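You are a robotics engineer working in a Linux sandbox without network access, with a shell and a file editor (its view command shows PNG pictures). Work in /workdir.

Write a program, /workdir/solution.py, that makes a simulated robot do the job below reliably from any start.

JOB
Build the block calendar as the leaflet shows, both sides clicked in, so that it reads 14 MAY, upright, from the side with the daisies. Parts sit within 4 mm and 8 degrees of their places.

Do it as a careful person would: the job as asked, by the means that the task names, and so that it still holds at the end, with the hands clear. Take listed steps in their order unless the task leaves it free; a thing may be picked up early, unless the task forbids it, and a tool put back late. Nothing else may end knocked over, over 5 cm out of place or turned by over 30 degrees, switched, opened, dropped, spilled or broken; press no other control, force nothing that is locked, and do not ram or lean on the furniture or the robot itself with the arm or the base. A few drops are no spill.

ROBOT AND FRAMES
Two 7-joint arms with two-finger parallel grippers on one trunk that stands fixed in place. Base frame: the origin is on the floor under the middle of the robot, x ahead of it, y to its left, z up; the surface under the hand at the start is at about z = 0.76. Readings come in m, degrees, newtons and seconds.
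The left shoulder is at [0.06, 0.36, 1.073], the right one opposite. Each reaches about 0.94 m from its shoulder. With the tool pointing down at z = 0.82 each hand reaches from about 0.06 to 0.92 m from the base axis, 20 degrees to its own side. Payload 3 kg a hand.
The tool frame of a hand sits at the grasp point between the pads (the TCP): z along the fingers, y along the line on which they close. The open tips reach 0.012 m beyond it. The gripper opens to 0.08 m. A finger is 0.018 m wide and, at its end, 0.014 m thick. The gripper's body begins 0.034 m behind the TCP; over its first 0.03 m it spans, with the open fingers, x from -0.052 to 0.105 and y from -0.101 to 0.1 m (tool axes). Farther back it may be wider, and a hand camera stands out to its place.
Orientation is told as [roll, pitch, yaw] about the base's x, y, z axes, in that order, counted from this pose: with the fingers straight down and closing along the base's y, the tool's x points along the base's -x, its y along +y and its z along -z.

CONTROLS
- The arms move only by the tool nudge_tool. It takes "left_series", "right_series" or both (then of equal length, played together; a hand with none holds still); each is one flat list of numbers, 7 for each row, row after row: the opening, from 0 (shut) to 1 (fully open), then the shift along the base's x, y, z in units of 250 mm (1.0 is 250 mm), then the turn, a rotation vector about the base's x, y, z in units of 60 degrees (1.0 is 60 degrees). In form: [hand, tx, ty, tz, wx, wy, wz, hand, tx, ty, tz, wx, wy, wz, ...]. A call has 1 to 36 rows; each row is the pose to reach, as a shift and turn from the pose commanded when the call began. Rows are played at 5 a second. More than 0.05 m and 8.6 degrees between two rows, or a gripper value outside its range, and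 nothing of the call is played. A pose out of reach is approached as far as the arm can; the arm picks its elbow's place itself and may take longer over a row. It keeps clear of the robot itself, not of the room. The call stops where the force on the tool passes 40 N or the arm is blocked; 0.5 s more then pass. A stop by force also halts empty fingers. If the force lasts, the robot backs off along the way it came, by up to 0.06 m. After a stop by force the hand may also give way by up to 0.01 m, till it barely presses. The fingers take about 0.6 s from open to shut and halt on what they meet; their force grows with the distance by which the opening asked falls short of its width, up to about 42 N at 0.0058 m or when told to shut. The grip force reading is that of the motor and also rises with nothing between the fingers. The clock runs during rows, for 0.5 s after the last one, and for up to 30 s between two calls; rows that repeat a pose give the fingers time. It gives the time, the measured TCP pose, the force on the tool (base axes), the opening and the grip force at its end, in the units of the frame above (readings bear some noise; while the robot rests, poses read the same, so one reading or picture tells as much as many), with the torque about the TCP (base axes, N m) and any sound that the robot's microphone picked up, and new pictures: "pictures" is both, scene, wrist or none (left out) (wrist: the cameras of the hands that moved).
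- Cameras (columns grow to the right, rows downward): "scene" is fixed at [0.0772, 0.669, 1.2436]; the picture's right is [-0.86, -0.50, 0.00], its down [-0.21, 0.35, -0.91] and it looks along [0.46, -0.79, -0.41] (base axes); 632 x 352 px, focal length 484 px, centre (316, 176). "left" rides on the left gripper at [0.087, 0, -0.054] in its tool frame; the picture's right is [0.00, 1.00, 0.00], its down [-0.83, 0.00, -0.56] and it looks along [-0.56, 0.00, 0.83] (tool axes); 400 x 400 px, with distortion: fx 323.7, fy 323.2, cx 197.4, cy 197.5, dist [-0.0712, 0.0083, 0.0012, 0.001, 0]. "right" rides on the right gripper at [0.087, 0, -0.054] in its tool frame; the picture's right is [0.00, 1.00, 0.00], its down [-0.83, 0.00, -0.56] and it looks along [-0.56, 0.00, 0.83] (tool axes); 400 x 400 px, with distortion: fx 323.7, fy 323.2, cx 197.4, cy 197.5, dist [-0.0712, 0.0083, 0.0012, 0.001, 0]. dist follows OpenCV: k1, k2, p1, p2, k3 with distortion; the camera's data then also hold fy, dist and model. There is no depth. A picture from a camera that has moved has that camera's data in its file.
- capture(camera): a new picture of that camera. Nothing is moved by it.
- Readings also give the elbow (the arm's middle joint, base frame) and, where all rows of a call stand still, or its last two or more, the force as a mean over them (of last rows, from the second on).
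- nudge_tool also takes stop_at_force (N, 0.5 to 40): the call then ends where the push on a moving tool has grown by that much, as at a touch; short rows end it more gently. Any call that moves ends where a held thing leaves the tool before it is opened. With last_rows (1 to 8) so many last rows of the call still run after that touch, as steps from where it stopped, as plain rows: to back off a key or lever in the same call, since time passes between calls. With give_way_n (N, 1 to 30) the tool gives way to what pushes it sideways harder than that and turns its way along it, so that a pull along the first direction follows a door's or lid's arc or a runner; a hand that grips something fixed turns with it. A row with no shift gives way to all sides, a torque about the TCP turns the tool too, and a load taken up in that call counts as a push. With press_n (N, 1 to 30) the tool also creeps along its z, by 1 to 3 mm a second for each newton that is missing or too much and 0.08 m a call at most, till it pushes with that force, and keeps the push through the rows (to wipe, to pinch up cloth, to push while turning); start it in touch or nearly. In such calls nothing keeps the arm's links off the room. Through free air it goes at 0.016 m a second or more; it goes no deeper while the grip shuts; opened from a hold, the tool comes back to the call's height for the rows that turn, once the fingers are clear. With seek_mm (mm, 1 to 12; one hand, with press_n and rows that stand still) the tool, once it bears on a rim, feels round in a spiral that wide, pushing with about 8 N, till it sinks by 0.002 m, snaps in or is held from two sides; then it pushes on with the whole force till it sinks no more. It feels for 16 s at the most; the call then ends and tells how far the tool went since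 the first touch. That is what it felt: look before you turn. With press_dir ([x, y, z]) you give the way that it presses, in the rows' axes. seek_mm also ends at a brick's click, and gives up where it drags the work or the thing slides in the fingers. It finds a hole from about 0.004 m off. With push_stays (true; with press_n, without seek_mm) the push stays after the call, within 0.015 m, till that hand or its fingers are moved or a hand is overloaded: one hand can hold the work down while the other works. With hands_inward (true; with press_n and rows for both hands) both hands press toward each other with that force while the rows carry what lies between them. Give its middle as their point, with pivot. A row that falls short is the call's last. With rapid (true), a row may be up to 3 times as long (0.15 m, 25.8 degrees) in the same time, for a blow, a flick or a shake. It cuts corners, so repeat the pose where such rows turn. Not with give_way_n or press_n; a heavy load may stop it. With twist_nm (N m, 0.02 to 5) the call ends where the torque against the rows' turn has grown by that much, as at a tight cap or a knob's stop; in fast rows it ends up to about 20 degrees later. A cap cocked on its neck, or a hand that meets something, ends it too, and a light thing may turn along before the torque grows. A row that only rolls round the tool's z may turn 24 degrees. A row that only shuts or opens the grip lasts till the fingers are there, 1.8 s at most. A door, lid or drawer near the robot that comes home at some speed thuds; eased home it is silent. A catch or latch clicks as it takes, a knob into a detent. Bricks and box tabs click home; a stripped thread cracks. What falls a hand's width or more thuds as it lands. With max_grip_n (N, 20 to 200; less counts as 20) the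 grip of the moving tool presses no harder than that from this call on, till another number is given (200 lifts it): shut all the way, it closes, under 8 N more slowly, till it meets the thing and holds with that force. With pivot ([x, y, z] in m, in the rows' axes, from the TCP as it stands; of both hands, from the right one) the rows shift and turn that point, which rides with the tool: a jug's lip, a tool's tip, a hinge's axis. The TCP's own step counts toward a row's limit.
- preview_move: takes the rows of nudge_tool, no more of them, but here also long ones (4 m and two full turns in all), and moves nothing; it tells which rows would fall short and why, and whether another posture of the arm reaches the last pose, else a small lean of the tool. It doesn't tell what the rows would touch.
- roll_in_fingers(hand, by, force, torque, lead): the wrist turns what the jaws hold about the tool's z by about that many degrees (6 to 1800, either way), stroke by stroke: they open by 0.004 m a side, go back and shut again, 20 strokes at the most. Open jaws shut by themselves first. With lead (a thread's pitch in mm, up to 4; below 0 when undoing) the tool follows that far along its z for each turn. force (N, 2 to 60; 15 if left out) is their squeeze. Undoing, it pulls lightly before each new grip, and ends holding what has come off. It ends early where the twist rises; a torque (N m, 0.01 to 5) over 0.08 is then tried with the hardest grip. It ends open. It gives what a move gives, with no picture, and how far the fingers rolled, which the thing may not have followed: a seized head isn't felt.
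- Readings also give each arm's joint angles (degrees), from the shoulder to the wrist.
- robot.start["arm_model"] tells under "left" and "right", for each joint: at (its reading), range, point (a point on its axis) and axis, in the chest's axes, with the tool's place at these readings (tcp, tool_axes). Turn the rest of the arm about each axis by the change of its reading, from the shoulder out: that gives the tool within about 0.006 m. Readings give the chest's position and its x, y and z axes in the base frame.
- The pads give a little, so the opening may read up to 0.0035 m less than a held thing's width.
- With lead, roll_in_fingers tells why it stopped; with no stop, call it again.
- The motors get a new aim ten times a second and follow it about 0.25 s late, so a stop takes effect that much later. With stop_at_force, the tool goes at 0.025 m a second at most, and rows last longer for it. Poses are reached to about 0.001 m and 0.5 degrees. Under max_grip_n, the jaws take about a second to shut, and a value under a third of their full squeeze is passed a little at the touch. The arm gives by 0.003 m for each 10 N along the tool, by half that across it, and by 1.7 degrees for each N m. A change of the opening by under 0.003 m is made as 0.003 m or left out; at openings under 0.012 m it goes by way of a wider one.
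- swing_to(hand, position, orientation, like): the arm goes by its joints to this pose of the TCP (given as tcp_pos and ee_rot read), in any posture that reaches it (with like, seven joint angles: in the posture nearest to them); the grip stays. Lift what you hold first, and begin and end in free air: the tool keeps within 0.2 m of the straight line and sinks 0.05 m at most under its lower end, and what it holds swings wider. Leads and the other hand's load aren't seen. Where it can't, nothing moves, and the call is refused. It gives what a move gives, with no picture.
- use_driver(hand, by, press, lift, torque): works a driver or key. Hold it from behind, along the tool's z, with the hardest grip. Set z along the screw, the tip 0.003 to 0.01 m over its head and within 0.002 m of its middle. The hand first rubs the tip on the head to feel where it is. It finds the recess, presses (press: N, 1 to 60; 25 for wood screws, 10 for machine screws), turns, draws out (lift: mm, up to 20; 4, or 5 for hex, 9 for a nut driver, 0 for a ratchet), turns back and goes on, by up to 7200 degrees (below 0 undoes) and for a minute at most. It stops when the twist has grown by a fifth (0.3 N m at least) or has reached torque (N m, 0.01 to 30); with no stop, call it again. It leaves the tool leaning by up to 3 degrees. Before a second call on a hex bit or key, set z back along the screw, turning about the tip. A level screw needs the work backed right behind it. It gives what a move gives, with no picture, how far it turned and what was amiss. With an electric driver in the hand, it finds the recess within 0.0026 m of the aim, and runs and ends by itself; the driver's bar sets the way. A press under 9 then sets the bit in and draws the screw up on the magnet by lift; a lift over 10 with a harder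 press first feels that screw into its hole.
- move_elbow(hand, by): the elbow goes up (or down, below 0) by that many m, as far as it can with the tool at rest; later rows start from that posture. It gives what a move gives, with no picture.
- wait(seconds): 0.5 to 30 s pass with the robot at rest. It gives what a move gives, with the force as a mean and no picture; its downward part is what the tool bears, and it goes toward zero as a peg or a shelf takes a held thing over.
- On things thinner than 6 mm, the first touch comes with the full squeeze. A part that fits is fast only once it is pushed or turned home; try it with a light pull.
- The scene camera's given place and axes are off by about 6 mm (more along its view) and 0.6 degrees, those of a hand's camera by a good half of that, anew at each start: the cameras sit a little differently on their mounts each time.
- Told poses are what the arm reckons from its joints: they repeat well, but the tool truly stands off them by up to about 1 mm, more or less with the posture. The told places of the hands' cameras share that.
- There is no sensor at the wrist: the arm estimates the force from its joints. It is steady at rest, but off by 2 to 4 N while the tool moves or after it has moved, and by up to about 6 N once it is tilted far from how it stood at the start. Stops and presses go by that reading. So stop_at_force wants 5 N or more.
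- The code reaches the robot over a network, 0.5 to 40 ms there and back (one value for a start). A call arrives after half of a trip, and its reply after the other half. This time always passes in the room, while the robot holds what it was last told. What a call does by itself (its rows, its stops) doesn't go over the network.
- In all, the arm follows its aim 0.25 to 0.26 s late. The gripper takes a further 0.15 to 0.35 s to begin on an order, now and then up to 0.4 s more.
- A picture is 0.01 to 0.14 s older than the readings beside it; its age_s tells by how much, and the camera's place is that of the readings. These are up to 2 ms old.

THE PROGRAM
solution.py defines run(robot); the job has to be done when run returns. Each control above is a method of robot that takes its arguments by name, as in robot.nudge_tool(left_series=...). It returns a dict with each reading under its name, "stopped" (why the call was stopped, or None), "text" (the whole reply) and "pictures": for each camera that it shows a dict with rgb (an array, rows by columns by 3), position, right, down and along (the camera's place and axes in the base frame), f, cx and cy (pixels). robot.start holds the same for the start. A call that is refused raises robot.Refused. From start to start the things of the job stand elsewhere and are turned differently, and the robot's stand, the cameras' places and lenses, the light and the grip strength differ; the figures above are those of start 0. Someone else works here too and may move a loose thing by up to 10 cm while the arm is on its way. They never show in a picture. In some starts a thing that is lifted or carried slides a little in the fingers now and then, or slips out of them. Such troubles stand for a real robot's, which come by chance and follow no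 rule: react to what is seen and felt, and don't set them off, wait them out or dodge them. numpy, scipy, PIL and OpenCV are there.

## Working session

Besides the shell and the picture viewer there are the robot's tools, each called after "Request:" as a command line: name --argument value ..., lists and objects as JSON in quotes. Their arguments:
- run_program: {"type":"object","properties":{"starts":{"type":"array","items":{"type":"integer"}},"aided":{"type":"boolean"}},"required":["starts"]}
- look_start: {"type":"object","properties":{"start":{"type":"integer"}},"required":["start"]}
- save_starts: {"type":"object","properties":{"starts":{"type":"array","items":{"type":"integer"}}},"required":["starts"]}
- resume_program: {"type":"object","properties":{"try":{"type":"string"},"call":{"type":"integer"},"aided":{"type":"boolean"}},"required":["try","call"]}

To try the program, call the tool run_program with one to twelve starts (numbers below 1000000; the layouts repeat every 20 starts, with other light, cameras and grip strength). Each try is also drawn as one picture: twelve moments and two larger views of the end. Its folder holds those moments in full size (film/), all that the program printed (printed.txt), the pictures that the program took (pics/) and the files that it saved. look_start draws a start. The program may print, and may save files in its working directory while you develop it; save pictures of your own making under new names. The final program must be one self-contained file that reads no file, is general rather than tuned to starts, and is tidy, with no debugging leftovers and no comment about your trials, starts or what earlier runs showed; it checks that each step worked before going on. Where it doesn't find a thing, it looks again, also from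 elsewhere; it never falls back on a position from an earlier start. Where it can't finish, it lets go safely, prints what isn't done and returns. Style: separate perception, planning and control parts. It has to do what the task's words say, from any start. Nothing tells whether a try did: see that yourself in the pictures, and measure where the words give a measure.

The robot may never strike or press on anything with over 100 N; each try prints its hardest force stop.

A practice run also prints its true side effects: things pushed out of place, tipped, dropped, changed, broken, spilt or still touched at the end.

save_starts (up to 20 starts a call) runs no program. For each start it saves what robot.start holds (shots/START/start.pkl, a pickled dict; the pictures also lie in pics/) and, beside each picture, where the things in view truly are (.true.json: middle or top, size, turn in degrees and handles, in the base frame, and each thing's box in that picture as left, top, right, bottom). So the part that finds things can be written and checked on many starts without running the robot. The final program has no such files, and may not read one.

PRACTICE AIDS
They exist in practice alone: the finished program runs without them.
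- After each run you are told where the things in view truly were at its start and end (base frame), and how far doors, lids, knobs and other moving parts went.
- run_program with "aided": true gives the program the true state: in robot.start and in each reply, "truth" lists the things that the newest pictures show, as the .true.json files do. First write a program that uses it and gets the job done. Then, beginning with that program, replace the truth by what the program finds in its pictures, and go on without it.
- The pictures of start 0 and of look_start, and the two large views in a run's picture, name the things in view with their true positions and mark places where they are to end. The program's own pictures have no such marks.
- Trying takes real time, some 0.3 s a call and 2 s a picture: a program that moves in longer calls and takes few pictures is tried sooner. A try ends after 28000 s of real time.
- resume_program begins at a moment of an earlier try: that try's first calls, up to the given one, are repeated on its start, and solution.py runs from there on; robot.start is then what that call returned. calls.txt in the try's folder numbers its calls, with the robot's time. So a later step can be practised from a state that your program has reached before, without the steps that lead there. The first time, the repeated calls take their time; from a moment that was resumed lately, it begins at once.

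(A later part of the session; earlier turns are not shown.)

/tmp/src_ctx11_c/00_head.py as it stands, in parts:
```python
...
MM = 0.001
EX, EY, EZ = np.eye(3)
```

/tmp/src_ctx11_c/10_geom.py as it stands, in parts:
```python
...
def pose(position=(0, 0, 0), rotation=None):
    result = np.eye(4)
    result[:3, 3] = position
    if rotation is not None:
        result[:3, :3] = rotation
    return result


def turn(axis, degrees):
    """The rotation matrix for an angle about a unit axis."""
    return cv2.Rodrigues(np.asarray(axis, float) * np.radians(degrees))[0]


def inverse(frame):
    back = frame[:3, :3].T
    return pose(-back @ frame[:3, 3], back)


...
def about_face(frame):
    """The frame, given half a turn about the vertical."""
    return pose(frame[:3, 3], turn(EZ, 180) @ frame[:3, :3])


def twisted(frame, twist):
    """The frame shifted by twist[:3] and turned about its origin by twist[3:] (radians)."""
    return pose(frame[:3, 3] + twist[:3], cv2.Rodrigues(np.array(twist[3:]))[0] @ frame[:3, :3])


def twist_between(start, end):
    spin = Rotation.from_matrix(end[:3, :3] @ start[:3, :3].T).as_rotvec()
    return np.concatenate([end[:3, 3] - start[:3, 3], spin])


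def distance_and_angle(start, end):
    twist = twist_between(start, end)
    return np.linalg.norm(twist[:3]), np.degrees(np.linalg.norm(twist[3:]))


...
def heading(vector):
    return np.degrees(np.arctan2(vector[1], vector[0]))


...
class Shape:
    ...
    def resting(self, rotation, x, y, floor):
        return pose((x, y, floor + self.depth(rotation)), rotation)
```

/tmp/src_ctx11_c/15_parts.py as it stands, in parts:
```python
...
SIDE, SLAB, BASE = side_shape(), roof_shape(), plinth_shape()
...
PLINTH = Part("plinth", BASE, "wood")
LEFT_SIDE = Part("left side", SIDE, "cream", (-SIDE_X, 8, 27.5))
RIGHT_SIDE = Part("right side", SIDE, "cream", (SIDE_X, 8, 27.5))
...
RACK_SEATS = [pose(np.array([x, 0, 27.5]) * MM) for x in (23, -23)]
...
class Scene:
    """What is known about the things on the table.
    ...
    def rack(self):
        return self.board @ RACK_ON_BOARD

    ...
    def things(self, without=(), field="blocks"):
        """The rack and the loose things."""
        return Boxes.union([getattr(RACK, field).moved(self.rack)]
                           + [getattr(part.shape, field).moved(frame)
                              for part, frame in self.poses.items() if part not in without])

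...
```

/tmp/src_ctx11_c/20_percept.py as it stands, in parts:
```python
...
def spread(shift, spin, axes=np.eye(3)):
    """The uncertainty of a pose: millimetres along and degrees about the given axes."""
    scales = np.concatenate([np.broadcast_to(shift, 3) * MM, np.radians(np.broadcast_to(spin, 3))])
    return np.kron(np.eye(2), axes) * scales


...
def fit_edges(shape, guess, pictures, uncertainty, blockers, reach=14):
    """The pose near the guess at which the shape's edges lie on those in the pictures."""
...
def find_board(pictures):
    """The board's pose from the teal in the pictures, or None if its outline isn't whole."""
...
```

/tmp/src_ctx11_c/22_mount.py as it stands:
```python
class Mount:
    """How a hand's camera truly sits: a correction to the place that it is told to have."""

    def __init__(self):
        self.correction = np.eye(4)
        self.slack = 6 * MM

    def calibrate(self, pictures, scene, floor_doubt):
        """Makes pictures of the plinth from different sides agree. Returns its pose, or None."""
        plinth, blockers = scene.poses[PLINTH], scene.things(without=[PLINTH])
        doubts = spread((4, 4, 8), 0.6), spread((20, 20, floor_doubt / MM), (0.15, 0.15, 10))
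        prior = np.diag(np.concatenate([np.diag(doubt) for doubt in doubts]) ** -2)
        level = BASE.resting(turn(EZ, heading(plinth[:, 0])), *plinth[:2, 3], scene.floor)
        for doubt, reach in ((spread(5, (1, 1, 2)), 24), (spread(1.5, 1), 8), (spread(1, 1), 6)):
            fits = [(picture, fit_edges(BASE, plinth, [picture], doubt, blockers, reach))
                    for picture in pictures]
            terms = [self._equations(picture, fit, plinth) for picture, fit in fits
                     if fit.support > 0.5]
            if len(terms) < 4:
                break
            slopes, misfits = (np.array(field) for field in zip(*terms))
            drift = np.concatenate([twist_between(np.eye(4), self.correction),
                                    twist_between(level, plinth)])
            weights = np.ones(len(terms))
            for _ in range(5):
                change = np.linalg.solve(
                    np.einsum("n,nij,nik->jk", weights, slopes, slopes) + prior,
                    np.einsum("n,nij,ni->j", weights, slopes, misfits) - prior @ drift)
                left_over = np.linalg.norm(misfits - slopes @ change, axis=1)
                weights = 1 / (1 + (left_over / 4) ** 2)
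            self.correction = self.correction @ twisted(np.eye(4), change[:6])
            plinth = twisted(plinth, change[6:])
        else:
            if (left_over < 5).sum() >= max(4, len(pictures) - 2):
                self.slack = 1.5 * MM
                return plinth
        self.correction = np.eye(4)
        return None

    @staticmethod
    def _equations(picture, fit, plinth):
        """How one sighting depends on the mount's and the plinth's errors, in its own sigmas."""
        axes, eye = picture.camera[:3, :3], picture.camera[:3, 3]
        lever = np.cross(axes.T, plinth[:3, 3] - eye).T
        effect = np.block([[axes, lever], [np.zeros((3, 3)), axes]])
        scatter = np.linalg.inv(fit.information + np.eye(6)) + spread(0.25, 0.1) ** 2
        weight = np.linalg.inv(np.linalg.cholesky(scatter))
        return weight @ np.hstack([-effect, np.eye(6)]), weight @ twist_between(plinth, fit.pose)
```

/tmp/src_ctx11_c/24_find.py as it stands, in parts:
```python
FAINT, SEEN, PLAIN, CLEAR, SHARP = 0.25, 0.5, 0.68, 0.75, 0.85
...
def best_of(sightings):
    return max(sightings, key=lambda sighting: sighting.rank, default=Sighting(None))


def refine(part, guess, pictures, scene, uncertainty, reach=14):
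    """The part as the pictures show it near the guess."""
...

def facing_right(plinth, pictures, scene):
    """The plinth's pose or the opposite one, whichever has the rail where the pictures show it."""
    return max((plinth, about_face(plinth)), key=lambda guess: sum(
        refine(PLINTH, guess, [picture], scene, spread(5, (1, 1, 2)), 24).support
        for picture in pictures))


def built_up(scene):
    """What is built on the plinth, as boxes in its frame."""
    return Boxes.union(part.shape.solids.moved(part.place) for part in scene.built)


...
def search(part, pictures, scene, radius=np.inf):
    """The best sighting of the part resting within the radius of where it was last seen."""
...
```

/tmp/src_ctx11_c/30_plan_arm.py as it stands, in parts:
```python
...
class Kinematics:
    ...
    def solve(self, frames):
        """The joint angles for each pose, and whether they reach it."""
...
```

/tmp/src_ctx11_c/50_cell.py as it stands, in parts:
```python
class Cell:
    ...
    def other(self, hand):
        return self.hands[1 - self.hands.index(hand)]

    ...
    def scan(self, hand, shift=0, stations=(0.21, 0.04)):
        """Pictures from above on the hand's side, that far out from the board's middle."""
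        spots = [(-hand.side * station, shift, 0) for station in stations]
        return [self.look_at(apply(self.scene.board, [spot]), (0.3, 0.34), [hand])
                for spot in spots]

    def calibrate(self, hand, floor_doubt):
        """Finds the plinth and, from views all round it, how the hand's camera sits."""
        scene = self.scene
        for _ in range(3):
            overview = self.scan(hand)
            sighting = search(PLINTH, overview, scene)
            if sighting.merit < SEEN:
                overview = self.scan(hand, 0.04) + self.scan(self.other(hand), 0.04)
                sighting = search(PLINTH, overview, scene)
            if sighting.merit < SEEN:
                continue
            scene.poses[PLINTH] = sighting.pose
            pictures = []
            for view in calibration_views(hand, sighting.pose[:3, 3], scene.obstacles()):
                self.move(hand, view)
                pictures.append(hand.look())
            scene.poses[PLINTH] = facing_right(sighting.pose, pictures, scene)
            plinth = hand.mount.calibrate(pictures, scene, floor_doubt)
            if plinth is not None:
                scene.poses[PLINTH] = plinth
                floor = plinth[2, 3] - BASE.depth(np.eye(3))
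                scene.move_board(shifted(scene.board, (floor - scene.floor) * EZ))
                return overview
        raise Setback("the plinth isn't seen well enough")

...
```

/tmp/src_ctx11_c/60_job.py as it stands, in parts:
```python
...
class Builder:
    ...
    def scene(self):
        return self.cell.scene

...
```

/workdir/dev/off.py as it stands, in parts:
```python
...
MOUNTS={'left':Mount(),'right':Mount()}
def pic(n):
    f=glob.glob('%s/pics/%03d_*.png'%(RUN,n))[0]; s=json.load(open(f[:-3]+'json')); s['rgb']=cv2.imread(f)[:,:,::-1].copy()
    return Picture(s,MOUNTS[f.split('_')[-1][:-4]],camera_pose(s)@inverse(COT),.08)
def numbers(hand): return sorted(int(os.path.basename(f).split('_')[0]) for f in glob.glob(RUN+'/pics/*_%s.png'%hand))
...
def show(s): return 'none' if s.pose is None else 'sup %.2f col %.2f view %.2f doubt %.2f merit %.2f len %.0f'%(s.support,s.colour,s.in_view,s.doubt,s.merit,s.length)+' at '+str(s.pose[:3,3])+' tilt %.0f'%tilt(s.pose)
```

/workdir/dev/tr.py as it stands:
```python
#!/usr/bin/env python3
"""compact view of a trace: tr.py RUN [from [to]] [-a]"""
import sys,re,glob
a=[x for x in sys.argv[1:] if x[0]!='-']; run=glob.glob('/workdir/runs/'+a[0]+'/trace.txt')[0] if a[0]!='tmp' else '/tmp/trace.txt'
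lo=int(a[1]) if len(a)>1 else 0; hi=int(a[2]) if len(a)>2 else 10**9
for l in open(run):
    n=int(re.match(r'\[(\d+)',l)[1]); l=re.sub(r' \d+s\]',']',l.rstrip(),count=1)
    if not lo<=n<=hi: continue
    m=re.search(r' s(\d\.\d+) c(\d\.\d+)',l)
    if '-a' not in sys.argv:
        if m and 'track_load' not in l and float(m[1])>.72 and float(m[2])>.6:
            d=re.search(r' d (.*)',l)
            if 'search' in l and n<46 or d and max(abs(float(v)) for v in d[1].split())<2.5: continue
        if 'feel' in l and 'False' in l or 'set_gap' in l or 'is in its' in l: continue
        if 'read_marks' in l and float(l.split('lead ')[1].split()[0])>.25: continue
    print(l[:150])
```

```bash
cd /workdir && grep -h "calibrate " runs/0[345]*/trace.txt | awk '{print $(NF-6),$(NF-5),$(NF-4),$(NF-3),$(NF-2),$(NF-1),$NF}' | sort -u > /tmp/cal.txt; python3 - <<'E'
import numpy as np
rows=[l.split() for l in open('/tmp/cal.txt')]
print(len(rows),sum(r[0]!='True' for r in rows))
a=np.array([[float(x) for x in r[1:]] for r in rows if r[0]=='True'])
print(a.mean(0).round(2),a.std(0).round(2),a.min(0),a.max(0))
print(np.sort(a[:,2])[:12],np.sort(a[:,2])[-12:])
E
ls runs | wc -l; ls runs | sed 's/.*start//' | sort -un | wc -l; sed -n 260,397p src/20_percept.py; nproc
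```

```text
215 1
[ 0.37  0.05 -0.76 -0.09  0.01  0.02] [2.1  2.01 4.07 0.2  0.23 0.24] [ -6.6  -4.7 -10.7  -0.6  -0.6  -0.7] [ 6.4  5.8 10.7  0.4  0.7  0.6]
[-10.7  -9.6  -9.2  -8.7  -8.7  -8.   -8.   -7.6  -7.5  -7.5  -7.2  -7.2] [ 5.7  5.7  6.   6.1  6.4  6.6  9.   9.4  9.8  9.9 10.6 10.7]
237
168

def colour_share(part, frame, pictures, blockers):
    """How much of what should be the part has its colour, and how much of it is in view.

    Glare may hide any colour.
    """
    points = apply(frame, part.shape.skin)
    values, in_view = [], 0.0
    for picture in pictures:
        seen = picture.shows(points, blockers)
        if seen.any():
            pixels = picture.project(points[seen])[None]
            values.append(np.maximum(sample(picture.likeness[part.colour], pixels),
                                     0.55 * (sample(picture.rgb, pixels).max(2) > 245)))
            in_view = max(in_view, seen.mean())
    return (float(np.hstack(values).mean()) if values else 0.0), in_view


def rough_fits(part, frames, picture, skin=None):
    """How well the part fits the picture at each of many poses, in three shares.

    They tell how much of its skin has its colour, how much of a rim round it has that colour,
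    too, and how much of its outline lies on edges. Pixels are complex numbers here.
    """
    views = np.float32(picture.lens @ inverse(picture.camera)[:3] @ frames)

    def project(points):
        x, y, z = (views @ np.float32(np.insert(points, 3, 1, axis=1).T)).swapaxes(0, 1)
        return (x + 1j * y) / np.maximum(z, 0.01)

    def share(image, pixels, layer=0):
        inside = ((pixels.real > 0) & (pixels.real < picture.size[0] - 1)
                  & (pixels.imag > 0) & (pixels.imag < picture.size[1] - 1))
        grid = np.stack([pixels.real, pixels.imag + layer * picture.size[1]], -1)
        return np.where(inside, sample(image, grid), 0.25).mean(1)

    corners, rows = project(part.shape.corners), np.arange(len(frames))[:, None]
    ways = np.complex64(np.exp(-2j * np.pi * np.arange(16) / 16))
    hull = corners[rows, (corners[:, None] * ways[:, None]).real.argmax(2)]
    legs = np.roll(hull, -1, axis=1) - hull
    ends = np.abs(legs).cumsum(1)
    stations = ends[:, -1:] * np.float32(np.arange(0.5, 32) / 32)
    leg = rows, (ends[:, None] < stations[..., None]).sum(2)
    along = legs[leg] / np.abs(legs[leg])
    outline = hull[leg] + legs[leg] - along * (ends[leg] - stations)
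    rim = outline - 1j * along * (4 * MM * picture.lens[0, 0] / views[:, 2, 3:])
    likeness = picture.likeness[part.colour]
    return (share(likeness, project(part.shape.skin[::2] if skin is None else skin)),
            share(likeness, rim),
            share(picture.edginess, outline, np.round(np.angle(along) * 6 / np.pi) % 6))


def rough_merits(*arguments):
    covered, spilt, edged = rough_fits(*arguments)
    return covered - 0.7 * spilt + 0.8 * edged - np.maximum(0.45 - covered, 0) * 3


def level_candidates(part, floor, picture, allowed, others, cover=None):
    """The poses that fit best of those in which the part lies at that height, clear of others.

    cover: boxes in the part's frame that hide some of it
    """
    shape = part.shape
    rotation, period = shape.stance, min(shape.period, 180)
    pixels = np.argwhere(picture.likeness[part.colour][::2, ::2] > 0.3)[:, ::-1] * 2.0
    middle = rotation @ shape.blocks.centres[0]
    centres = picture.on_plane(pixels, floor + shape.depth(rotation) + middle[2])
    centres = centres[np.linalg.norm(centres - picture.camera[:3, 3], axis=1) < 0.6]
    pitch = max(2.5 * MM, np.sort(shape.half)[1] / 6)
    cells = np.unique(np.round(centres[allowed(centres), :2] / pitch), axis=0)
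    if not len(cells):
        return []
    centres = np.insert(cells * pitch, 2, centres[0, 2], axis=1)
    frames, merits = [], []
    for angle in range(0, period, 6):
        turned = pose(rotation=turn(EZ, angle) @ rotation) @ pose(-shape.blocks.centres[0])
        frames.append(np.tile(turned, (len(centres), 1, 1)))
        frames[-1][:, :3, 3] += centres
        eye = apply(inverse(turned), picture.camera[:3, 3] - centres.mean(0))
        skin = cover and shape.skin[~cover.hide(shape.skin, eye)]
        merits.append(rough_merits(part, frames[-1], picture, skin))
    found = best_distinct(shape, np.concatenate(frames), np.concatenate(merits), others,
                          6 if part is PLINTH else 4)
    return found + [about_face(frame) for frame in found if shape.period > period]


def tumbled_candidates(part, point, floor, pictures, others):
    """Poses near the point, turned any way, that fit the pictures. Found by annealing."""
    shape, random = part.shape, np.random.default_rng(len(pictures))
    frames, merits = np.tile(pose(point), (1500, 1, 1)), np.full(1500, -np.inf)
    for step, size in enumerate(np.append([9, 9, 9], np.geomspace(0.7, 0.04, 120))):
        if step in (20, 50):
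            best = np.argsort(-merits)[:len(merits) // 3]
            frames, merits = frames[best], merits[best]
        trials, moves = frames.copy(), random.normal(size=(2, len(frames), 3))
        trials[:, :3, 3] += moves[0] * min(size, 0.7) * 15 * MM
        spins = Rotation.from_rotvec(moves[1] * size / 2).as_matrix()
        trials[:, :3, :3] = spins @ frames[:, :3, :3]
        lowest = floor - (trials[:, 2, :3] @ shape.corners.T).min(1)
        trials[:, 2, 3] = np.maximum(trials[:, 2, 3], lowest)
        new = np.mean([rough_merits(part, trials, picture) for picture in pictures], axis=0)
        frames[new > merits], merits = trials[new > merits], np.maximum(new, merits)
    return best_distinct(shape, frames, merits, others, 8)


def best_distinct(shape, frames, merits, others, count):
    """The best of the poses that are clear of the other things and unlike each other."""
    best = np.argsort(-merits)[:min((merits > 0.15).sum(), 3000)]
    frames, found = frames[best][shape.solids.clearance(frames[best], others) > -5 * MM], []
    while len(found) < count and len(frames):
        found.append(frames[0])
        twins = (frames[0] @ shape.symmetries)[:, :3, :3]
        alike = np.einsum("nij,sij->ns", frames[:, :3, :3], twins).max(1) > 2.93
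        near = np.linalg.norm(frames[:, :3, 3] - frames[0, :3, 3], axis=1) < shape.radius / 4
        frames = frames[~(near & alike)]
    return found


def find_board(pictures):
    """The board's pose from the teal in the pictures, or None if its outline isn't whole."""
    pitch, height = 3 * MM, TABLE_HEIGHT + BOARD_SIZE[2]
    x, y = np.meshgrid(np.arange(0.1, 1.2, pitch), np.arange(-0.8, 0.8, pitch), indexing="ij")
    points = np.stack([x, y, np.full_like(x, height)], -1)
    teal = np.zeros(x.shape, np.float32)
    for picture in pictures:
        seen = picture.shows(points.reshape(-1, 3)).reshape(x.shape)
        teal = np.maximum(teal, seen * sample(picture.likeness["teal"], picture.project(points)))
    mask = cv2.morphologyEx(np.uint8(teal > 0.5), cv2.MORPH_OPEN, np.ones((5, 5), np.uint8))
    count, labels, stats, _ = cv2.connectedComponentsWithStats(mask)
    if count < 2:
        return None
    patch = points[labels == 1 + stats[1:, cv2.CC_STAT_AREA].argmax()][:, :2]
    corners = cv2.boxPoints(cv2.minAreaRect(np.float32(patch / MM))) * MM
    short, long = sorted(np.diff(corners[:3], axis=0), key=np.linalg.norm)
    if np.abs(np.linalg.norm([long, short], axis=1) - BOARD_SIZE[:2]).max() > 0.025:
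        return None
    right = unit(long) * -np.sign(long[1])
    return pose((*corners.mean(0), height), turn(EZ, heading(right)))
2
```

```bash
cd /workdir && cp -r src /tmp/src_ctx12_a && python3 - <<'E'
import re
s=open('src/22_mount.py').read()
a=s.index('    def calibrate(')
b=s.index('    @staticmethod')
new='''    def calibrate(self, pictures, scene, floor_doubt):
        """Makes pictures of the plinth from different sides agree. Returns its pose, or None.

        The camera may sit far off along its view, and the plinth may face either way.
        """
        rough, results = scene.poses[PLINTH], [(SEEN, np.eye(4), None)]
        level = BASE.resting(turn(EZ, heading(rough[:, 0])), *rough[:2, 3], scene.floor)
        for depth, guess in itertools.product((0, -9, 9), (level, about_face(level))):
            self.correction = pose(depth * MM * EZ)
            support, plinth = self._adjust(pictures, guess, scene.things([PLINTH]), floor_doubt)
            results.append((support, self.correction, plinth))
        _, self.correction, plinth = max(results, key=lambda result: result[0])
        if plinth is not None:
            self.slack = 1.5 * MM
        return plinth

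    def _adjust(self, pictures, level, blockers, floor_doubt):
        """Corrects the mount and the plinth's pose together. Returns the support and that pose."""
        doubts = spread((4, 4, 8), 0.6), spread((20, 20, floor_doubt / MM), (0.15, 0.15, 10))
        prior, plinth = np.diag(np.concatenate([np.diag(doubt) for doubt in doubts]) ** -2), level
        for doubt, reach in ((spread(5, (1, 1, 2)), 24), (spread(1.5, 1), 8), (spread(1, 1), 6)):
            fits = [fit_edges(BASE, plinth, [picture], doubt, blockers, reach)
                    for picture in pictures]
            terms = [self._equations(picture, fit, plinth) for picture, fit in zip(pictures, fits)
                     if fit.support > SEEN]
            if len(terms) < 4:
                return 0.0, None
            slopes, misfits = (np.array(field) for field in zip(*terms))
            drift = np.concatenate([twist_between(np.eye(4), self.correction),
                                    twist_between(level, plinth)])
            weights = np.ones(len(terms))
            for _ in range(5):
                change = np.linalg.solve(
                    np.einsum("n,nij,nik->jk", weights, slopes, slopes) + prior,
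                    np.einsum("n,nij,ni->j", weights, slopes, misfits) - prior @ drift)
                left_over = np.linalg.norm(misfits - slopes @ change, axis=1)
                weights = 1 / (1 + (left_over / 4) ** 2)
            self.correction = self.correction @ twisted(np.eye(4), change[:6])
            plinth = twisted(plinth, change[6:])
        agreed = (left_over < 5).sum() >= max(4, len(pictures) - 2)
        return agreed * np.mean([fit.support for fit in fits]), plinth

'''
open('src/22_mount.py','w').write(s[:a]+new+s[b:])
E
cat > dev/caltest.py <<'E'
exec(open('/workdir/dev/off.py').read())
old={}; old.update(globals()); exec(open('/tmp/src_ctx12_a/22_mount.py').read(),old)
OldMount=old['Mount']
def facing_old(plinth,pictures,scene):
    return max((plinth, about_face(plinth)), key=lambda guess: sum(refine(PLINTH, guess, [picture], scene, spread(5, (1, 1, 2)), 24).support for picture in pictures))
U=np.array([1000,1000,1000,57.3,57.3,57.3])
rng=np.random.default_rng(int(sys.argv[2]) if len(sys.argv)>2 else 0)
def attempt(M,hand,board,delta):
    m=MOUNTS[hand]=M()
    sc=Scene(board)
    for side,seat in zip((RIGHT_SIDE,LEFT_SIDE),RACK_SEATS): sc.poses[side]=sc.rack@seat
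    ov=[pic(n) for n in numbers(hand)[2:4]]; ps=[pic(n) for n in numbers(hand)[4:11]]
    for p in ov+ps: p.told=p.told@delta
    s=search(PLINTH,ov,sc)
    if s.merit<SEEN: return 'nosearch %.2f'%s.merit,None,0,0
    sc.poses[PLINTH]=s.pose if M is Mount else facing_old(s.pose,ps,sc)
    t=time.time(); pl=m.calibrate(ps,sc,1*MM); t=time.time()-t
    if pl is None: return 'none',None,0,t
    return delta@m.correction,pl,np.mean([fit_edges(BASE,pl,[p],spread(1,1),sc.things([PLINTH]),6).support for p in ps]),t
for RUN in sorted(glob.glob('/workdir/runs/'+sys.argv[1])):
    for h in MOUNTS: MOUNTS[h]=Mount()
    board=find_board([pic(n) for h in MOUNTS for n in numbers(h)[:2]])
    if board is None: print(RUN,'no board'); continue
    for hand in ('left','right'):
        c,pl,sup,t=attempt(Mount,hand,board,np.eye(4))
        if pl is None: print(RUN[-12:],hand,c); continue
        line='%s %s z%5.1f sup %.2f t%.1f |'%(RUN[-12:],hand[0],c[2,3]*1000,sup,t)
        for z in (None,-14,14):
            delta=np.eye(4) if z is None else c@inverse(twisted(np.eye(4),np.array([*rng.normal(0,3,2),z,*rng.normal(0,.35,3)])/U))
            for M in (OldMount,Mount)[:1+(z is not None)]:
                c2,pl2,s2,_=attempt(M,hand,board,delta)
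                line+=' '+(c2 if pl2 is None else 'ok' if distance_and_angle(c,c2)[0]<1.5*MM and distance_and_angle(pl,pl2)[1]<2 else 'BAD%.2f'%s2)
            line+=' |'
        print(line,flush=True)
E
(timeout 570 python3 dev/caltest.py '056*' > /tmp/c1.txt 2>&1 &  timeout 570 python3 dev/caltest.py '054*' > /tmp/c2.txt 2>&1; wait); cat /tmp/c1.txt /tmp/c2.txt
```

```text
Traceback (most recent call last):
  File "/workdir/dev/caltest.py", line 22, in <module>
    board=find_board([pic(n) for h in MOUNTS for n in numbers(h)[:2]])
                      ~~~^^^
  File "<string>", line 6, in pic
KeyError: 'scene'
Traceback (most recent call last):
  File "/workdir/dev/caltest.py", line 22, in <module>
    board=find_board([pic(n) for h in MOUNTS for n in numbers(h)[:2]])
                      ~~~^^^
  File "<string>", line 6, in pic
KeyError: 'scene'
```

```bash
cd /workdir && sed -i "s/^def pic(n):/def pic(n,hand='[lr]*'):/; s#glob.glob('%s/pics/%03d_\*.png'%(RUN,n))#glob.glob('%s/pics/%03d_%s.png'%(RUN,n,hand))#" dev/off.py && sed -i "s/find_board(\[pic(n) for h/find_board([pic(n,h) for h/" dev/caltest.py && export OMP_NUM_THREADS=1 OPENBLAS_NUM_THREADS=1; (timeout 570 python3 dev/caltest.py '056*' > /tmp/c1.txt 2>&1 &  timeout 570 python3 dev/caltest.py '054*' > /tmp/c2.txt 2>&1; wait); cat /tmp/c1.txt /tmp/c2.txt
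```

```text
056_start240 l z  4.1 sup 0.96 t2.1 | ok | ok ok | ok ok |
056_start240 r z  1.4 sup 0.98 t1.8 | ok | ok ok | ok ok |
056_start241 l z  0.4 sup 0.96 t2.0 | ok | ok ok | ok ok |
056_start241 r z  2.8 sup 0.96 t2.0 | ok | ok ok | ok ok |
056_start242 l z -0.5 sup 0.97 t2.0 | ok | ok ok | none ok |
056_start242 r z -9.0 sup 0.98 t2.2 | ok | none BAD0.67 | none ok |
056_start243 l z  6.4 sup 0.94 t1.8 | ok | none ok | ok ok |
056_start243 r z  0.4 sup 0.93 t2.1 | ok | ok ok | none none |
056_start244 l z-12.8 sup 0.97 t1.8 | BAD0.62 | ok ok | ok ok |
056_start244 r z -0.6 sup 0.96 t2.0 | ok | ok ok | none ok |
056_start245 l z -4.6 sup 0.98 t2.1 | ok | ok ok | none ok |
056_start245 r z  4.2 sup 0.97 t2.0 | ok | ok ok | ok ok |
056_start246 l z -4.6 sup 0.91 t2.0 | ok | ok ok | ok ok |
056_start246 r z -0.0 sup 0.95 t1.9 | ok | ok ok | none ok |
056_start247 l z  4.6 sup 0.96 t2.0 | ok | ok ok | nosearch 0.50 nosearch 0.50 |
056_start247 r z -7.0 sup 0.97 t2.2 | ok | ok ok | nosearch 0.46 nosearch 0.46 |
056_start248 l z -4.6 sup 0.96 t2.1 | ok | ok ok | none ok |
056_start248 r z  1.3 sup 0.95 t2.1 | ok | none ok | none none |
056_start249 l z  0.1 sup 0.97 t2.0 | ok | ok ok | ok ok |
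056_start249 r z -3.0 sup 0.97 t2.0 | ok | none none | nosearch 0.47 nosearch 0.47 |
056_start250 l z  0.6 sup 0.96 t2.0 | ok | ok ok | ok ok |
056_start250 r z  2.5 sup 0.93 t2.0 | ok | ok ok | nosearch 0.49 nosearch 0.49 |
056_start251 l z -5.9 sup 0.92 t2.0 | ok | ok ok | ok ok |
056_start251 r z -2.9 sup 0.97 t1.9 | ok | none none | none BAD0.56 |
054_start183 l z  4.3 sup 0.97 t2.0 | ok | ok ok | ok ok |
054_start183 r z -2.1 sup 0.96 t2.0 | ok | ok ok | ok ok |
054_start184 l z -3.2 sup 0.98 t1.9 | ok | ok ok | ok ok |
054_start184 r z -2.3 sup 0.98 t2.1 | ok | none ok | ok ok |
054_start185 l z -4.7 sup 0.95 t2.1 | ok | ok ok | ok ok |
054_start185 r z -4.8 sup 0.98 t2.0 | ok | none ok | ok ok |
054_start186 l z -0.0 sup 0.92 t1.9 | ok | ok ok | ok ok |
054_start186 r z -2.1 sup 0.98 t1.9 | ok | ok ok | ok ok |
054_start187 l z  2.3 sup 0.95 t2.0 | ok | ok ok | ok ok |
054_start187 r z -3.4 sup 0.96 t2.0 | ok | ok ok | none ok |
054_start188 l z -5.4 sup 0.99 t2.0 | ok | ok ok | ok ok |
054_start188 r z -2.7 sup 0.98 t2.0 | ok | ok ok | ok ok |
054_start189 l z -3.0 sup 0.95 t2.0 | ok | ok ok | ok ok |
054_start189 r z -3.1 sup 0.98 t1.9 | ok | ok ok | ok ok |
054_start190 l z -4.7 sup 0.97 t2.0 | ok | ok ok | ok ok |
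054_start190 r z -7.5 sup 0.98 t1.9 | ok | ok ok | none none |
054_start196 l z  7.0 sup 0.92 t1.7 | ok | ok ok | ok ok |
054_start196 r z -2.5 sup 0.97 t2.1 | ok | ok ok | none none |
054_start201 l z -2.9 sup 0.97 t2.0 | ok | none ok | ok ok |
054_start201 r z  2.5 sup 0.95 t2.0 | ok | none none | ok ok |
054_start202 l z  2.1 sup 0.96 t2.1 | ok | ok ok | ok ok |
054_start202 r z  4.2 sup 0.95 t2.0 | ok | ok ok | ok ok |
054_start211 l z -1.4 sup 0.93 t2.0 | ok | none ok | ok ok |
054_start211 r z -3.7 sup 0.98 t2.1 | ok | none none | none BAD0.56 |
```

```bash
cd /workdir && python3 - <<'E'
s=open('src/22_mount.py').read()
s=s.replace('''    def __init__(self):
        self.correction = np.eye(4)
''','''    # It is least certain along its view, by more than one fit can make up for.
    GUESSES = [pose(depth * MM * EZ) for depth in (-9, 9, 0)]

    def __init__(self):
        self.correction = np.eye(4)
''')
s=s.replace('''        """Makes pictures of the plinth from different sides agree. Returns its pose, or None.

        The camera may sit far off along its view, and the plinth may face either way.
        """
        rough, results = scene.poses[PLINTH], [(SEEN, np.eye(4), None)]
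''','''        """Makes pictures of the plinth from different sides agree. Returns its pose, or None."""
        rough, results = scene.poses[PLINTH], [(CLEAR, np.eye(4), None)]
''')
s=s.replace('''        for depth, guess in itertools.product((0, -9, 9), (level, about_face(level))):
            self.correction = pose(depth * MM * EZ)
            support, plinth = self._adjust(pictures, guess, scene.things([PLINTH]), floor_doubt)
''','''        for guess, facing in itertools.product(self.GUESSES, (level, about_face(level))):
            self.correction = guess
            support, plinth = self._adjust(pictures, facing, scene.things([PLINTH]), floor_doubt)
''')
open('src/22_mount.py','w').write(s)
s=open('src/24_find.py').read()
a=s.index('def facing_right'); b=s.index('def built_up')
s=s[:a]+'''def search_plinth(mount, pictures, scene):
    """The best sighting of the plinth by a camera that isn't calibrated yet."""
    sightings = []
    for guess in mount.GUESSES:
        mount.correction = guess
        sightings.append(search(PLINTH, pictures, scene))
    return best_of(sightings)


'''+s[b:]
open('src/24_find.py','w').write(s)
s=open('src/50_cell.py').read()
s=s.replace('sighting = search(PLINTH, overview, scene)','sighting = search_plinth(hand.mount, overview, scene)')
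s=s.replace('''            scene.poses[PLINTH] = facing_right(sighting.pose, pictures, scene)
''','')
open('src/50_cell.py','w').write(s)
s=open('dev/caltest.py').read()
s=s.replace("s=search(PLINTH,ov,sc)","s=search_plinth(m,ov,sc)").replace("for M in (OldMount,Mount)[:1+(z is not None)]:","for M in (Mount,):").replace("for z in (None,-14,14)","for z in (-14,14)")
open('dev/caltest.py','w').write(s)
E
grep -n facing_right dev/*.py | head; export OMP_NUM_THREADS=1 OPENBLAS_NUM_THREADS=1; (timeout 570 python3 dev/caltest.py '056*' > /tmp/c1.txt 2>&1 &  timeout 570 python3 dev/caltest.py '054*' > /tmp/c2.txt 2>&1; wait); cat /tmp/c1.txt /tmp/c2.txt | grep -v "| ok | ok |"; cat /tmp/c1.txt /tmp/c2.txt | wc -l; cat dev/soften.py
```

```text
056_start242 r z -9.0 sup 0.98 t2.0 | none | ok |
056_start246 r z -0.0 sup 0.95 t1.8 | none | ok |
056_start249 r z -3.0 sup 0.97 t1.8 | none | ok |
056_start251 r z -2.9 sup 0.97 t1.9 | ok | none |
054_start184 r z -2.3 sup 0.98 t1.9 | none | ok |
054_start185 r z -4.8 sup 0.98 t1.9 | none | ok |
054_start186 r z -2.1 sup 0.98 t1.7 | none | ok |
054_start190 right none
054_start201 r z  2.5 sup 0.95 t1.8 | none | ok |
054_start202 l z  2.1 sup 0.96 t1.7 | BAD0.96 | ok |
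48
def softness(im):
    g=np.float32(im.mean(2))
    a,b=(np.hypot(*np.gradient(cv2.GaussianBlur(g,(0,0),s))) for s in (1.,2.))
    m=(a>np.percentile(a,98.5))&(a>=cv2.dilate(a,np.ones((3,3)))*.95)
    r=np.median(a[m]/b[m]); return np.sqrt(max((4-r*r)/(r*r-1),0))
def degrade(rgb):
    """dev only: every picture as soft, dim and grainy as the worst cameras"""
    s=np.sqrt(max(1.15**2-softness(rgb)**2,.01)); rng=np.random.default_rng(int(rgb.sum())%1000003)
    im=cv2.GaussianBlur(np.float32(rgb),(0,0),s)
    return np.uint8((im+rng.normal(0,1.5,im.shape)).clip(0,255))
_pinit=Picture.__init__
def _soft_init(s,shot,*a): _pinit(s,dict(shot,rgb=degrade(shot['rgb'])),*a)
Picture.__init__=_soft_init
```

```bash
cd /workdir && cat > /tmp/t2.py <<'E'
exec(open('/workdir/dev/off.py').read())
U=np.array([1000,1000,1000,57.3,57.3,57.3])
for run,hand,z in (('054_start190','right',0),('054_start185','right',9),('056_start246','right',14),('054_start202','left',16)):
    RUN='/workdir/runs/'+run
    for h in MOUNTS: MOUNTS[h]=Mount()
    board=find_board([pic(n,h) for h in MOUNTS for n in numbers(h)[:2]]); sc=Scene(board)
    for side,seat in zip((RIGHT_SIDE,LEFT_SIDE),RACK_SEATS): sc.poses[side]=sc.rack@seat
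    m=MOUNTS[hand]
    ov=[pic(n) for n in numbers(hand)[2:4]]; ps=[pic(n) for n in numbers(hand)[4:11]]
    for p in ov+ps: p.told=p.told@pose(z*MM*EZ)
    print(run,board[:3,3]+[.032,0,0])
    for g in m.GUESSES:
        m.correction=g; s=search(PLINTH,ov,sc); print(' ',g[2,3],show(s),heading(s.pose[:,0]).round())
        level=BASE.resting(turn(EZ, heading(s.pose[:, 0])), *s.pose[:2, 3], sc.floor)
        for g2 in m.GUESSES:
            for f in (level,about_face(level)):
                m.correction=g2; sup,pl=m._adjust(ps,f,sc.things([PLINTH]),MM)
                if sup: print('     ',g2[2,3],round(sup,2),pl[:3,3],heading(pl[:,0]).round(),(twist_between(np.eye(4),m.correction)*U).round(1))
E
python3 /tmp/t2.py
```

```text
054_start190 [ 0.731 -0.092  0.766]
  -0.009000000000000001 sup 0.95 col 0.77 view 1.00 doubt 0.01 merit 0.94 len 55 at [ 0.729 -0.09   0.784] tilt 1 -90.0
      -0.009000000000000001 0.98 [ 0.728 -0.089  0.781] -90.0 [ 0.4  1.1 -7.5  0.5  0.1 -0. ]
      -0.009000000000000001 0.63 [ 0.728 -0.089  0.782] 90.0 [ 0.1  0.9 -7.4  0.4  0.2 -0. ]
      0.009000000000000001 0.98 [ 0.728 -0.089  0.781] -90.0 [ 0.4  1.1 -7.5  0.5  0.1 -0. ]
      0.0 0.98 [ 0.728 -0.089  0.781] -90.0 [ 0.4  1.1 -7.5  0.5  0.1 -0. ]
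      0.0 0.63 [ 0.728 -0.089  0.782] 90.0 [ 0.1  0.9 -7.4  0.4  0.2 -0. ]
  0.009000000000000001 sup 0.95 col 0.77 view 1.00 doubt 0.01 merit 0.94 len 55 at [ 0.742 -0.09   0.772] tilt 1 -90.0
      -0.009000000000000001 0.54 [ 0.734 -0.089  0.781] -90.0 [-0.2  0.3 -7.2  0.2  0.3 -0.1]
      0.0 0.53 [ 0.734 -0.089  0.781] -90.0 [-0.   1.8 -7.2  0.7  0.2 -0.2]
  0.0 sup 0.95 col 0.77 view 1.00 doubt 0.01 merit 0.94 len 55 at [ 0.735 -0.09   0.778] tilt 1 -90.0
      -0.009000000000000001 0.98 [ 0.728 -0.089  0.781] -90.0 [ 0.4  1.1 -7.5  0.5  0.1 -0. ]
      -0.009000000000000001 0.63 [ 0.728 -0.089  0.782] 90.0 [ 0.1  0.9 -7.4  0.4  0.2 -0. ]
      0.009000000000000001 0.98 [ 0.728 -0.089  0.781] -90.0 [ 0.4  1.1 -7.5  0.5  0.1 -0. ]
      0.0 0.98 [ 0.728 -0.089  0.781] -90.0 [ 0.4  1.1 -7.5  0.5  0.1 -0. ]
      0.0 0.63 [ 0.728 -0.089  0.782] 90.0 [ 0.1  0.9 -7.4  0.4  0.2 -0. ]
054_start185 [0.724 0.103 0.766]
  -0.009000000000000001 sup 1.00 col 0.80 view 1.00 doubt 0.01 merit 0.99 len 54 at [0.729 0.105 0.778] tilt 0 -90.0
      -0.009000000000000001 0.98 [0.727 0.108 0.781] -90.0 [  3.3   0.6 -13.8  -0.2  -0.    0. ]
      -0.009000000000000001 0.64 [0.727 0.108 0.781] 90.0 [  3.4   0.6 -13.7  -0.2  -0.   -0.1]
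      0.0 0.98 [0.727 0.108 0.781] -90.0 [  3.3   0.6 -13.8  -0.2  -0.    0. ]
      0.0 0.64 [0.727 0.108 0.781] 90.0 [  3.4   0.6 -13.7  -0.2  -0.   -0. ]
  0.009000000000000001 sup 0.85 col 0.80 view 1.00 doubt 0.00 merit 0.85 len 57 at [0.737 0.102 0.771] tilt 1 -89.0
      -0.009000000000000001 0.98 [0.727 0.108 0.781] -90.0 [  3.3   0.6 -13.8  -0.2  -0.    0. ]
      -0.009000000000000001 0.64 [0.727 0.108 0.781] 90.0 [  3.4   0.6 -13.7  -0.2  -0.   -0. ]
  0.0 sup 1.00 col 0.80 view 1.00 doubt 0.01 merit 0.99 len 54 at [0.736 0.105 0.772] tilt 0 -90.0
      -0.009000000000000001 0.98 [0.727 0.108 0.781] -90.0 [  3.3   0.6 -13.8  -0.2  -0.    0. ]
      -0.009000000000000001 0.64 [0.727 0.108 0.781] 90.0 [  3.4   0.6 -13.7  -0.2  -0.   -0. ]
      0.0 0.98 [0.727 0.108 0.781] -90.0 [  3.3   0.6 -13.8  -0.2  -0.    0. ]
      0.0 0.64 [0.727 0.108 0.781] 90.0 [  3.4   0.6 -13.7  -0.2  -0.   -0. ]
056_start246 [ 0.626 -0.036  0.766]
  -0.009000000000000001 sup 0.99 col 0.78 view 1.00 doubt 0.01 merit 0.99 len 55 at [ 0.629 -0.034  0.778] tilt 0 -90.0
      -0.009000000000000001 0.95 [ 0.626 -0.04   0.781] -90.0 [ -5.1   1.1 -14.   -0.   -0.1  -0.1]
      -0.009000000000000001 0.61 [ 0.626 -0.04   0.781] 90.0 [ -5.1   0.9 -14.1  -0.1  -0.1  -0.2]
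      0.009000000000000001 0.55 [ 0.629 -0.035  0.781] -90.0 [-5.4  1.  -0.1  0.5  0.2 -0.2]
      0.0 0.95 [ 0.626 -0.04   0.781] -90.0 [ -5.1   1.1 -14.   -0.   -0.1  -0.1]
      0.0 0.61 [ 0.626 -0.04   0.781] 90.0 [ -5.1   0.9 -14.1  -0.1  -0.1  -0.2]
  0.009000000000000001 sup 0.66 col 0.77 view 1.00 doubt 0.00 merit 0.66 len 57 at [ 0.628 -0.034  0.778] tilt 4 -92.0
      -0.009000000000000001 0.95 [ 0.626 -0.04   0.781] -90.0 [ -5.1   1.1 -14.   -0.   -0.1  -0.1]
      -0.009000000000000001 0.61 [ 0.626 -0.04   0.781] 90.0 [ -5.    0.6 -14.1  -0.2  -0.1  -0. ]
      0.009000000000000001 0.55 [ 0.629 -0.035  0.781] -90.0 [-5.3  0.9 -0.1  0.4  0.2 -0.1]
      0.0 0.95 [ 0.626 -0.04   0.781] -90.0 [ -5.1   1.1 -14.   -0.   -0.1  -0.1]
      0.0 0.61 [ 0.626 -0.04   0.781] 90.0 [ -5.1   1.  -14.1  -0.   -0.1  -0.1]
  0.0 sup 0.99 col 0.78 view 1.00 doubt 0.01 merit 0.99 len 55 at [ 0.635 -0.035  0.772] tilt 0 -90.0
      -0.009000000000000001 0.84 [ 0.626 -0.04   0.781] -90.0 [ -4.5   2.  -13.7   0.3  -0.2  -0.3]
      -0.009000000000000001 0.61 [ 0.626 -0.04   0.781] 90.0 [ -5.1   1.  -14.1  -0.   -0.1  -0.1]
      0.009000000000000001 0.55 [ 0.629 -0.035  0.781] -90.0 [-5.   0.9  0.1  0.4  0.1 -0. ]
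      0.0 0.61 [ 0.626 -0.04   0.781] 90.0 [ -5.    0.9 -14.1  -0.1  -0.1   0. ]
054_start202 [ 0.677 -0.043  0.766]
  -0.009000000000000001 sup 1.00 col 0.87 view 1.00 doubt 0.00 merit 1.00 len 56 at [ 0.677 -0.044  0.777] tilt 1 -90.0
      -0.009000000000000001 0.96 [ 0.677 -0.04   0.782] -90.0 [  2.6   3.5 -13.9   0.1   0.3  -0.1]
      -0.009000000000000001 0.62 [ 0.677 -0.04   0.782] 90.0 [  2.6   3.4 -13.8   0.1   0.4  -0.1]
      0.009000000000000001 0.57 [ 0.68  -0.044  0.782] -90.0 [ 3.3  3.1 -0.9  0.6  0.   0.2]
      0.0 0.96 [ 0.677 -0.04   0.782] -90.0 [  2.6   3.5 -13.9   0.1   0.3  -0.1]
      0.0 0.62 [ 0.677 -0.039  0.782] 90.0 [  3.7   2.3 -13.7  -0.2  -0.    0.1]
  0.009000000000000001 sup 0.72 col 0.76 view 1.00 doubt 0.00 merit 0.72 len 60 at [ 0.672 -0.036  0.778] tilt 3 -90.0
      -0.009000000000000001 0.96 [ 0.677 -0.04   0.782] -90.0 [  2.6   3.5 -13.9   0.1   0.4  -0.1]
      -0.009000000000000001 0.62 [ 0.677 -0.04   0.782] 90.0 [  2.6   3.4 -13.8   0.1   0.4  -0.1]
      0.0 0.62 [ 0.677 -0.04   0.782] 90.0 [  2.6   3.4 -13.8   0.1   0.4  -0.1]
  0.0 sup 0.75 col 0.71 view 1.00 doubt 0.00 merit 0.75 len 57 at [ 0.675 -0.045  0.783] tilt 2 -90.0
      -0.009000000000000001 0.96 [ 0.677 -0.04   0.782] -90.0 [  2.6   3.5 -13.9   0.1   0.4  -0.1]
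      -0.009000000000000001 0.62 [ 0.677 -0.04   0.782] 90.0 [  2.6   3.4 -13.8   0.1   0.4  -0.1]
      0.009000000000000001 0.57 [ 0.68  -0.044  0.782] -90.0 [ 3.3  3.1 -0.9  0.6  0.   0.2]
      0.0 0.96 [ 0.677 -0.04   0.782] -90.0 [  2.6   3.5 -13.9   0.1   0.4  -0.1]
```

```bash
cd /workdir && python3 - <<'E'
s=open('src/24_find.py').read()
a=s.index('def search_plinth'); b=s.index('def built_up')
s=s[:a]+'''def search_plinth(mount, pictures, scene):
    """The best sighting of the plinth by a camera that isn't calibrated yet.

    With the right guess at the camera's place, the plinth is seen to stand on the board.
    """
    sightings = []
    for guess in mount.GUESSES:
        mount.correction = guess
        sighting = search(PLINTH, pictures, scene)
        if sighting.merit > SEEN:
            height = sighting.pose[2, 3] - BASE.depth(np.eye(3)) - scene.floor
            sighting.doubt += abs(height) / (100 * MM)
            sightings.append(sighting)
    return best_of(sightings)


'''+s[b:]
open('src/24_find.py','w').write(s)
E
export OMP_NUM_THREADS=1 OPENBLAS_NUM_THREADS=1; (timeout 575 python3 dev/caltest.py '056*' > /tmp/c1.txt 2>&1 &  timeout 575 python3 dev/caltest.py '054*' > /tmp/c2.txt 2>&1; wait); cat /tmp/c1.txt /tmp/c2.txt | grep -v "| ok | ok |"; cat /tmp/c1.txt /tmp/c2.txt | wc -l
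```

```text
056_start249 r z -3.0 sup 0.97 t2.0 | none | ok |
056_start251 r z -2.9 sup 0.97 t2.1 | ok | none |
054_start211 r z -3.7 sup 0.98 t2.2 | ok | none |
48
```

```bash
cd /workdir && python3 - <<'E'
s=open('src/50_cell.py').read()
s=s.replace('''        for _ in range(3):
            overview = self.scan(hand)
''','''        for shift in (0, -0.05, 0.05):
            overview = self.scan(hand, shift)
''')
s=s.replace("overview = self.scan(hand, 0.04) + self.scan(self.other(hand), 0.04)","overview += self.scan(self.other(hand), shift)")
open('src/50_cell.py','w').write(s)
s=open('dev/caltest.py').read()
s=s.replace("old={};","exec(open('/workdir/dev/soften.py').read()) if os.environ.get('SOFT') else 0\nold={};").replace("for z in (-14,14)","for z in eval(os.environ.get('ZS','(-14,14)'))")
open('dev/caltest.py','w').write(s)
E
export OMP_NUM_THREADS=1 OPENBLAS_NUM_THREADS=1 ZS='()'; (SOFT=1 timeout 575 python3 dev/caltest.py '05[15]*' > /tmp/c1.txt 2>&1 &  timeout 575 python3 dev/caltest.py '04[4-9]*' > /tmp/c2.txt 2>&1; wait); for f in /tmp/c1.txt /tmp/c2.txt; do wc -l $f; grep -v sup $f; grep sup $f | sed 's/.*sup //' | sort | head -5 | tr '\n' ' '; done
```

```text
48 /tmp/c1.txt
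0.92 t1.8 | 0.92 t1.9 | 0.92 t1.9 | 0.92 t2.2 | 0.93 t1.9 | 90 /tmp/c2.txt
/workdir/runs/045_start81 no board
/workdir/runs/046_start90 no board
0.91 t2.0 | 0.91 t2.2 | 0.92 t1.9 | 0.92 t1.9 | 0.93 t1.8 | 
```

```bash
cd /workdir && cat > /tmp/t3.py <<'E'
import pickle,sys
f=open('/workdir/runs/%s/log.pkl'%sys.argv[1],'rb'); pickle.load(f)
lo,hi=int(sys.argv[2]),int(sys.argv[3])
try:
    while True:
        name,n,k,rep=pickle.load(f)
        if isinstance(rep,dict) and name!='capture' and (lo<=n<=hi or rep.get('heard') or (rep['stopped'] and 'stop_at_force' not in k)):
            h='left' if 'left_series' in k else 'right'
            print(n,h,k.get('stop_at_force'),rep[h+'_tcp_pos'],rep[h+'_force'],rep[h+'_finger_gap'],rep[h+'_grasp_force'],rep.get('heard'),str(rep['stopped'])[:150])
except EOFError: pass
E
python3 /tmp/t3.py 057_start244 127 134; python3 dev/tr.py 057_start244 135 260 | grep -v "track\|search\|read_" | cut -c1-150 | head -40
```

```text
128 left 7.0 [0.7376, -0.0871, 0.8323] [0.5, 0.6, 3.6] 0.0079 35.4 None None
129 left 27 [0.7405, -0.0878, 0.8317] [0.6, 1.7, 1.0] 0.0079 36.3 None stopped in row 15 (left hand): the force on the tool changed by as much as was asked; the commanded pose now lies on the row's line, as far along as t
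130 left 36 [0.7423, -0.0897, 0.8315] [-0.9, 3.2, 3.5] 0.0079 36.4 None stopped in row 20 (left hand): the force on the tool changed by as much as was asked; the commanded pose now lies on the row's line, as far along as t
131 left None [0.7422, -0.0896, 0.8314] [0.2, 2.1, -0.7] 0.024 0.2 None None
132 left None [0.7422, -0.0896, 0.8315] [0.3, 2.2, -0.7] 0.024 0.1 None None
133 left None [0.7383, -0.0893, 0.8896] [0.0, 0.7, -2.2] 0.024 0.1 None None
134 left None [0.7383, -0.0893, 0.8896] [0.0, 0.7, -2.2] 0.0799 0.0 None None
161 right 27 [0.7381, -0.0851, 0.8253] [-1.2, 0.2, 2.7] 0.0079 36.3 snap stopped in row 14 (right hand): the force on the tool changed by as much as was asked; the commanded pose now lies on the row's line, as far along as 
226 left None [0.8085, 0.1048, 0.787] [-0.5, -0.2, 0.6] 0.0286 0.5 None stopped in row 1 (left hand): the force on the tool passed its limit at 40 N (the readings are from after the stop); the commanded pose is now the mea
[135] >> Trying again: the right side doesn't click in.
[141] hunt right side lead [ 0.764 -0.113  0.781]
[148] sits right side False off 2.1 8.1 9.3 -0.0 0.2 2.9
[148] TRANSFER right side right w8 [ 0.  0. 15.] [ 0.744 -0.09   0.834] yaw 3 tilt 0 -> [ 0.736 -0.088  0.825] yaw -0 tilt 0 True
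[156] sits right side False off 5.0 6.4 10.5 0.7 -0.1 -0.3
[160] feel right True z 0.8264 err -0.1 0.2 2.3 -0.2 -0.0 -0.3 F [-1.6, 0.9, 0.6]
[161] feel right True z 0.8251 err 1.1 -0.2 33.7 0.1 -0.5 0.1 F [-1.2, 0.2, 2.7] snap
[170] sits right side True off -0.2 0.1 -0.2 -0.0 -0.1 -0.8
[174] sits left side False off -104.8 53.4 -31.0 -79.0 -52.1 -51.5
[182] sits left side False off -105.0 53.5 -31.2 -78.9 -51.6 -51.2
[182] PUSH left side left gap 0 [0.816 0.15  0.802] tilt 23 [-16. -29.   0.]
[185] >> Trying again: the left side isn't where it was.
[192] sits left side False off -101.0 53.5 -33.1 -83.2 -49.8 -47.5
[192] PUSH left side left gap 0 [0.792 0.149 0.796] tilt 0 [-26. -46.   0.]
[194] >> Trying again: the left side isn't where it was.
[201] hunt left side lead [0.793 0.103 0.77 ]
[208] sits left side False off -99.5 55.0 -32.7 -80.5 -50.9 -49.4
[208] PUSH left side left gap 0 [0.821 0.143 0.801] tilt 35 [-46. -27.   0.]
[210] >> Trying again: the left side isn't where it was.
[214] sits left side False off -100.1 56.0 -32.2 -79.7 -50.0 -49.8
[214] PUSH left side left gap 0 [0.824 0.151 0.801] tilt 48 [-67. -40.   0.]
[216] >> Trying again: the left side isn't where it was.
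[218] sits left side False off -100.4 44.2 -39.3 -68.7 -69.6 -68.7
[218] TRANSFER left side left w42 [11.  0. 15.] [0.804 0.106 0.781] yaw 0 tilt 8 -> [0.598 0.068 0.781] yaw 180 tilt 8 False
[226] _call left stopped in row 1 (left hand): the force on the tool passed its limit at 40 N (the readings are from after the  | 0.8 -2.0 5.4 -0.5 -0
[229] >> Trying again: the fingers didn't close on the left side.
[238] hunt left side lead [0.792 0.104 0.77 ]
[245] sits left side False off -99.4 56.1 -32.7 -79.2 -51.3 -49.3
[245] PUSH left side left gap 0 [0.821 0.062 0.786] tilt 15 [-17.  28.   0.]
[247] >> Trying again: the left side isn't where it was.
[255] hunt left side lead [0.793 0.107 0.766]
```

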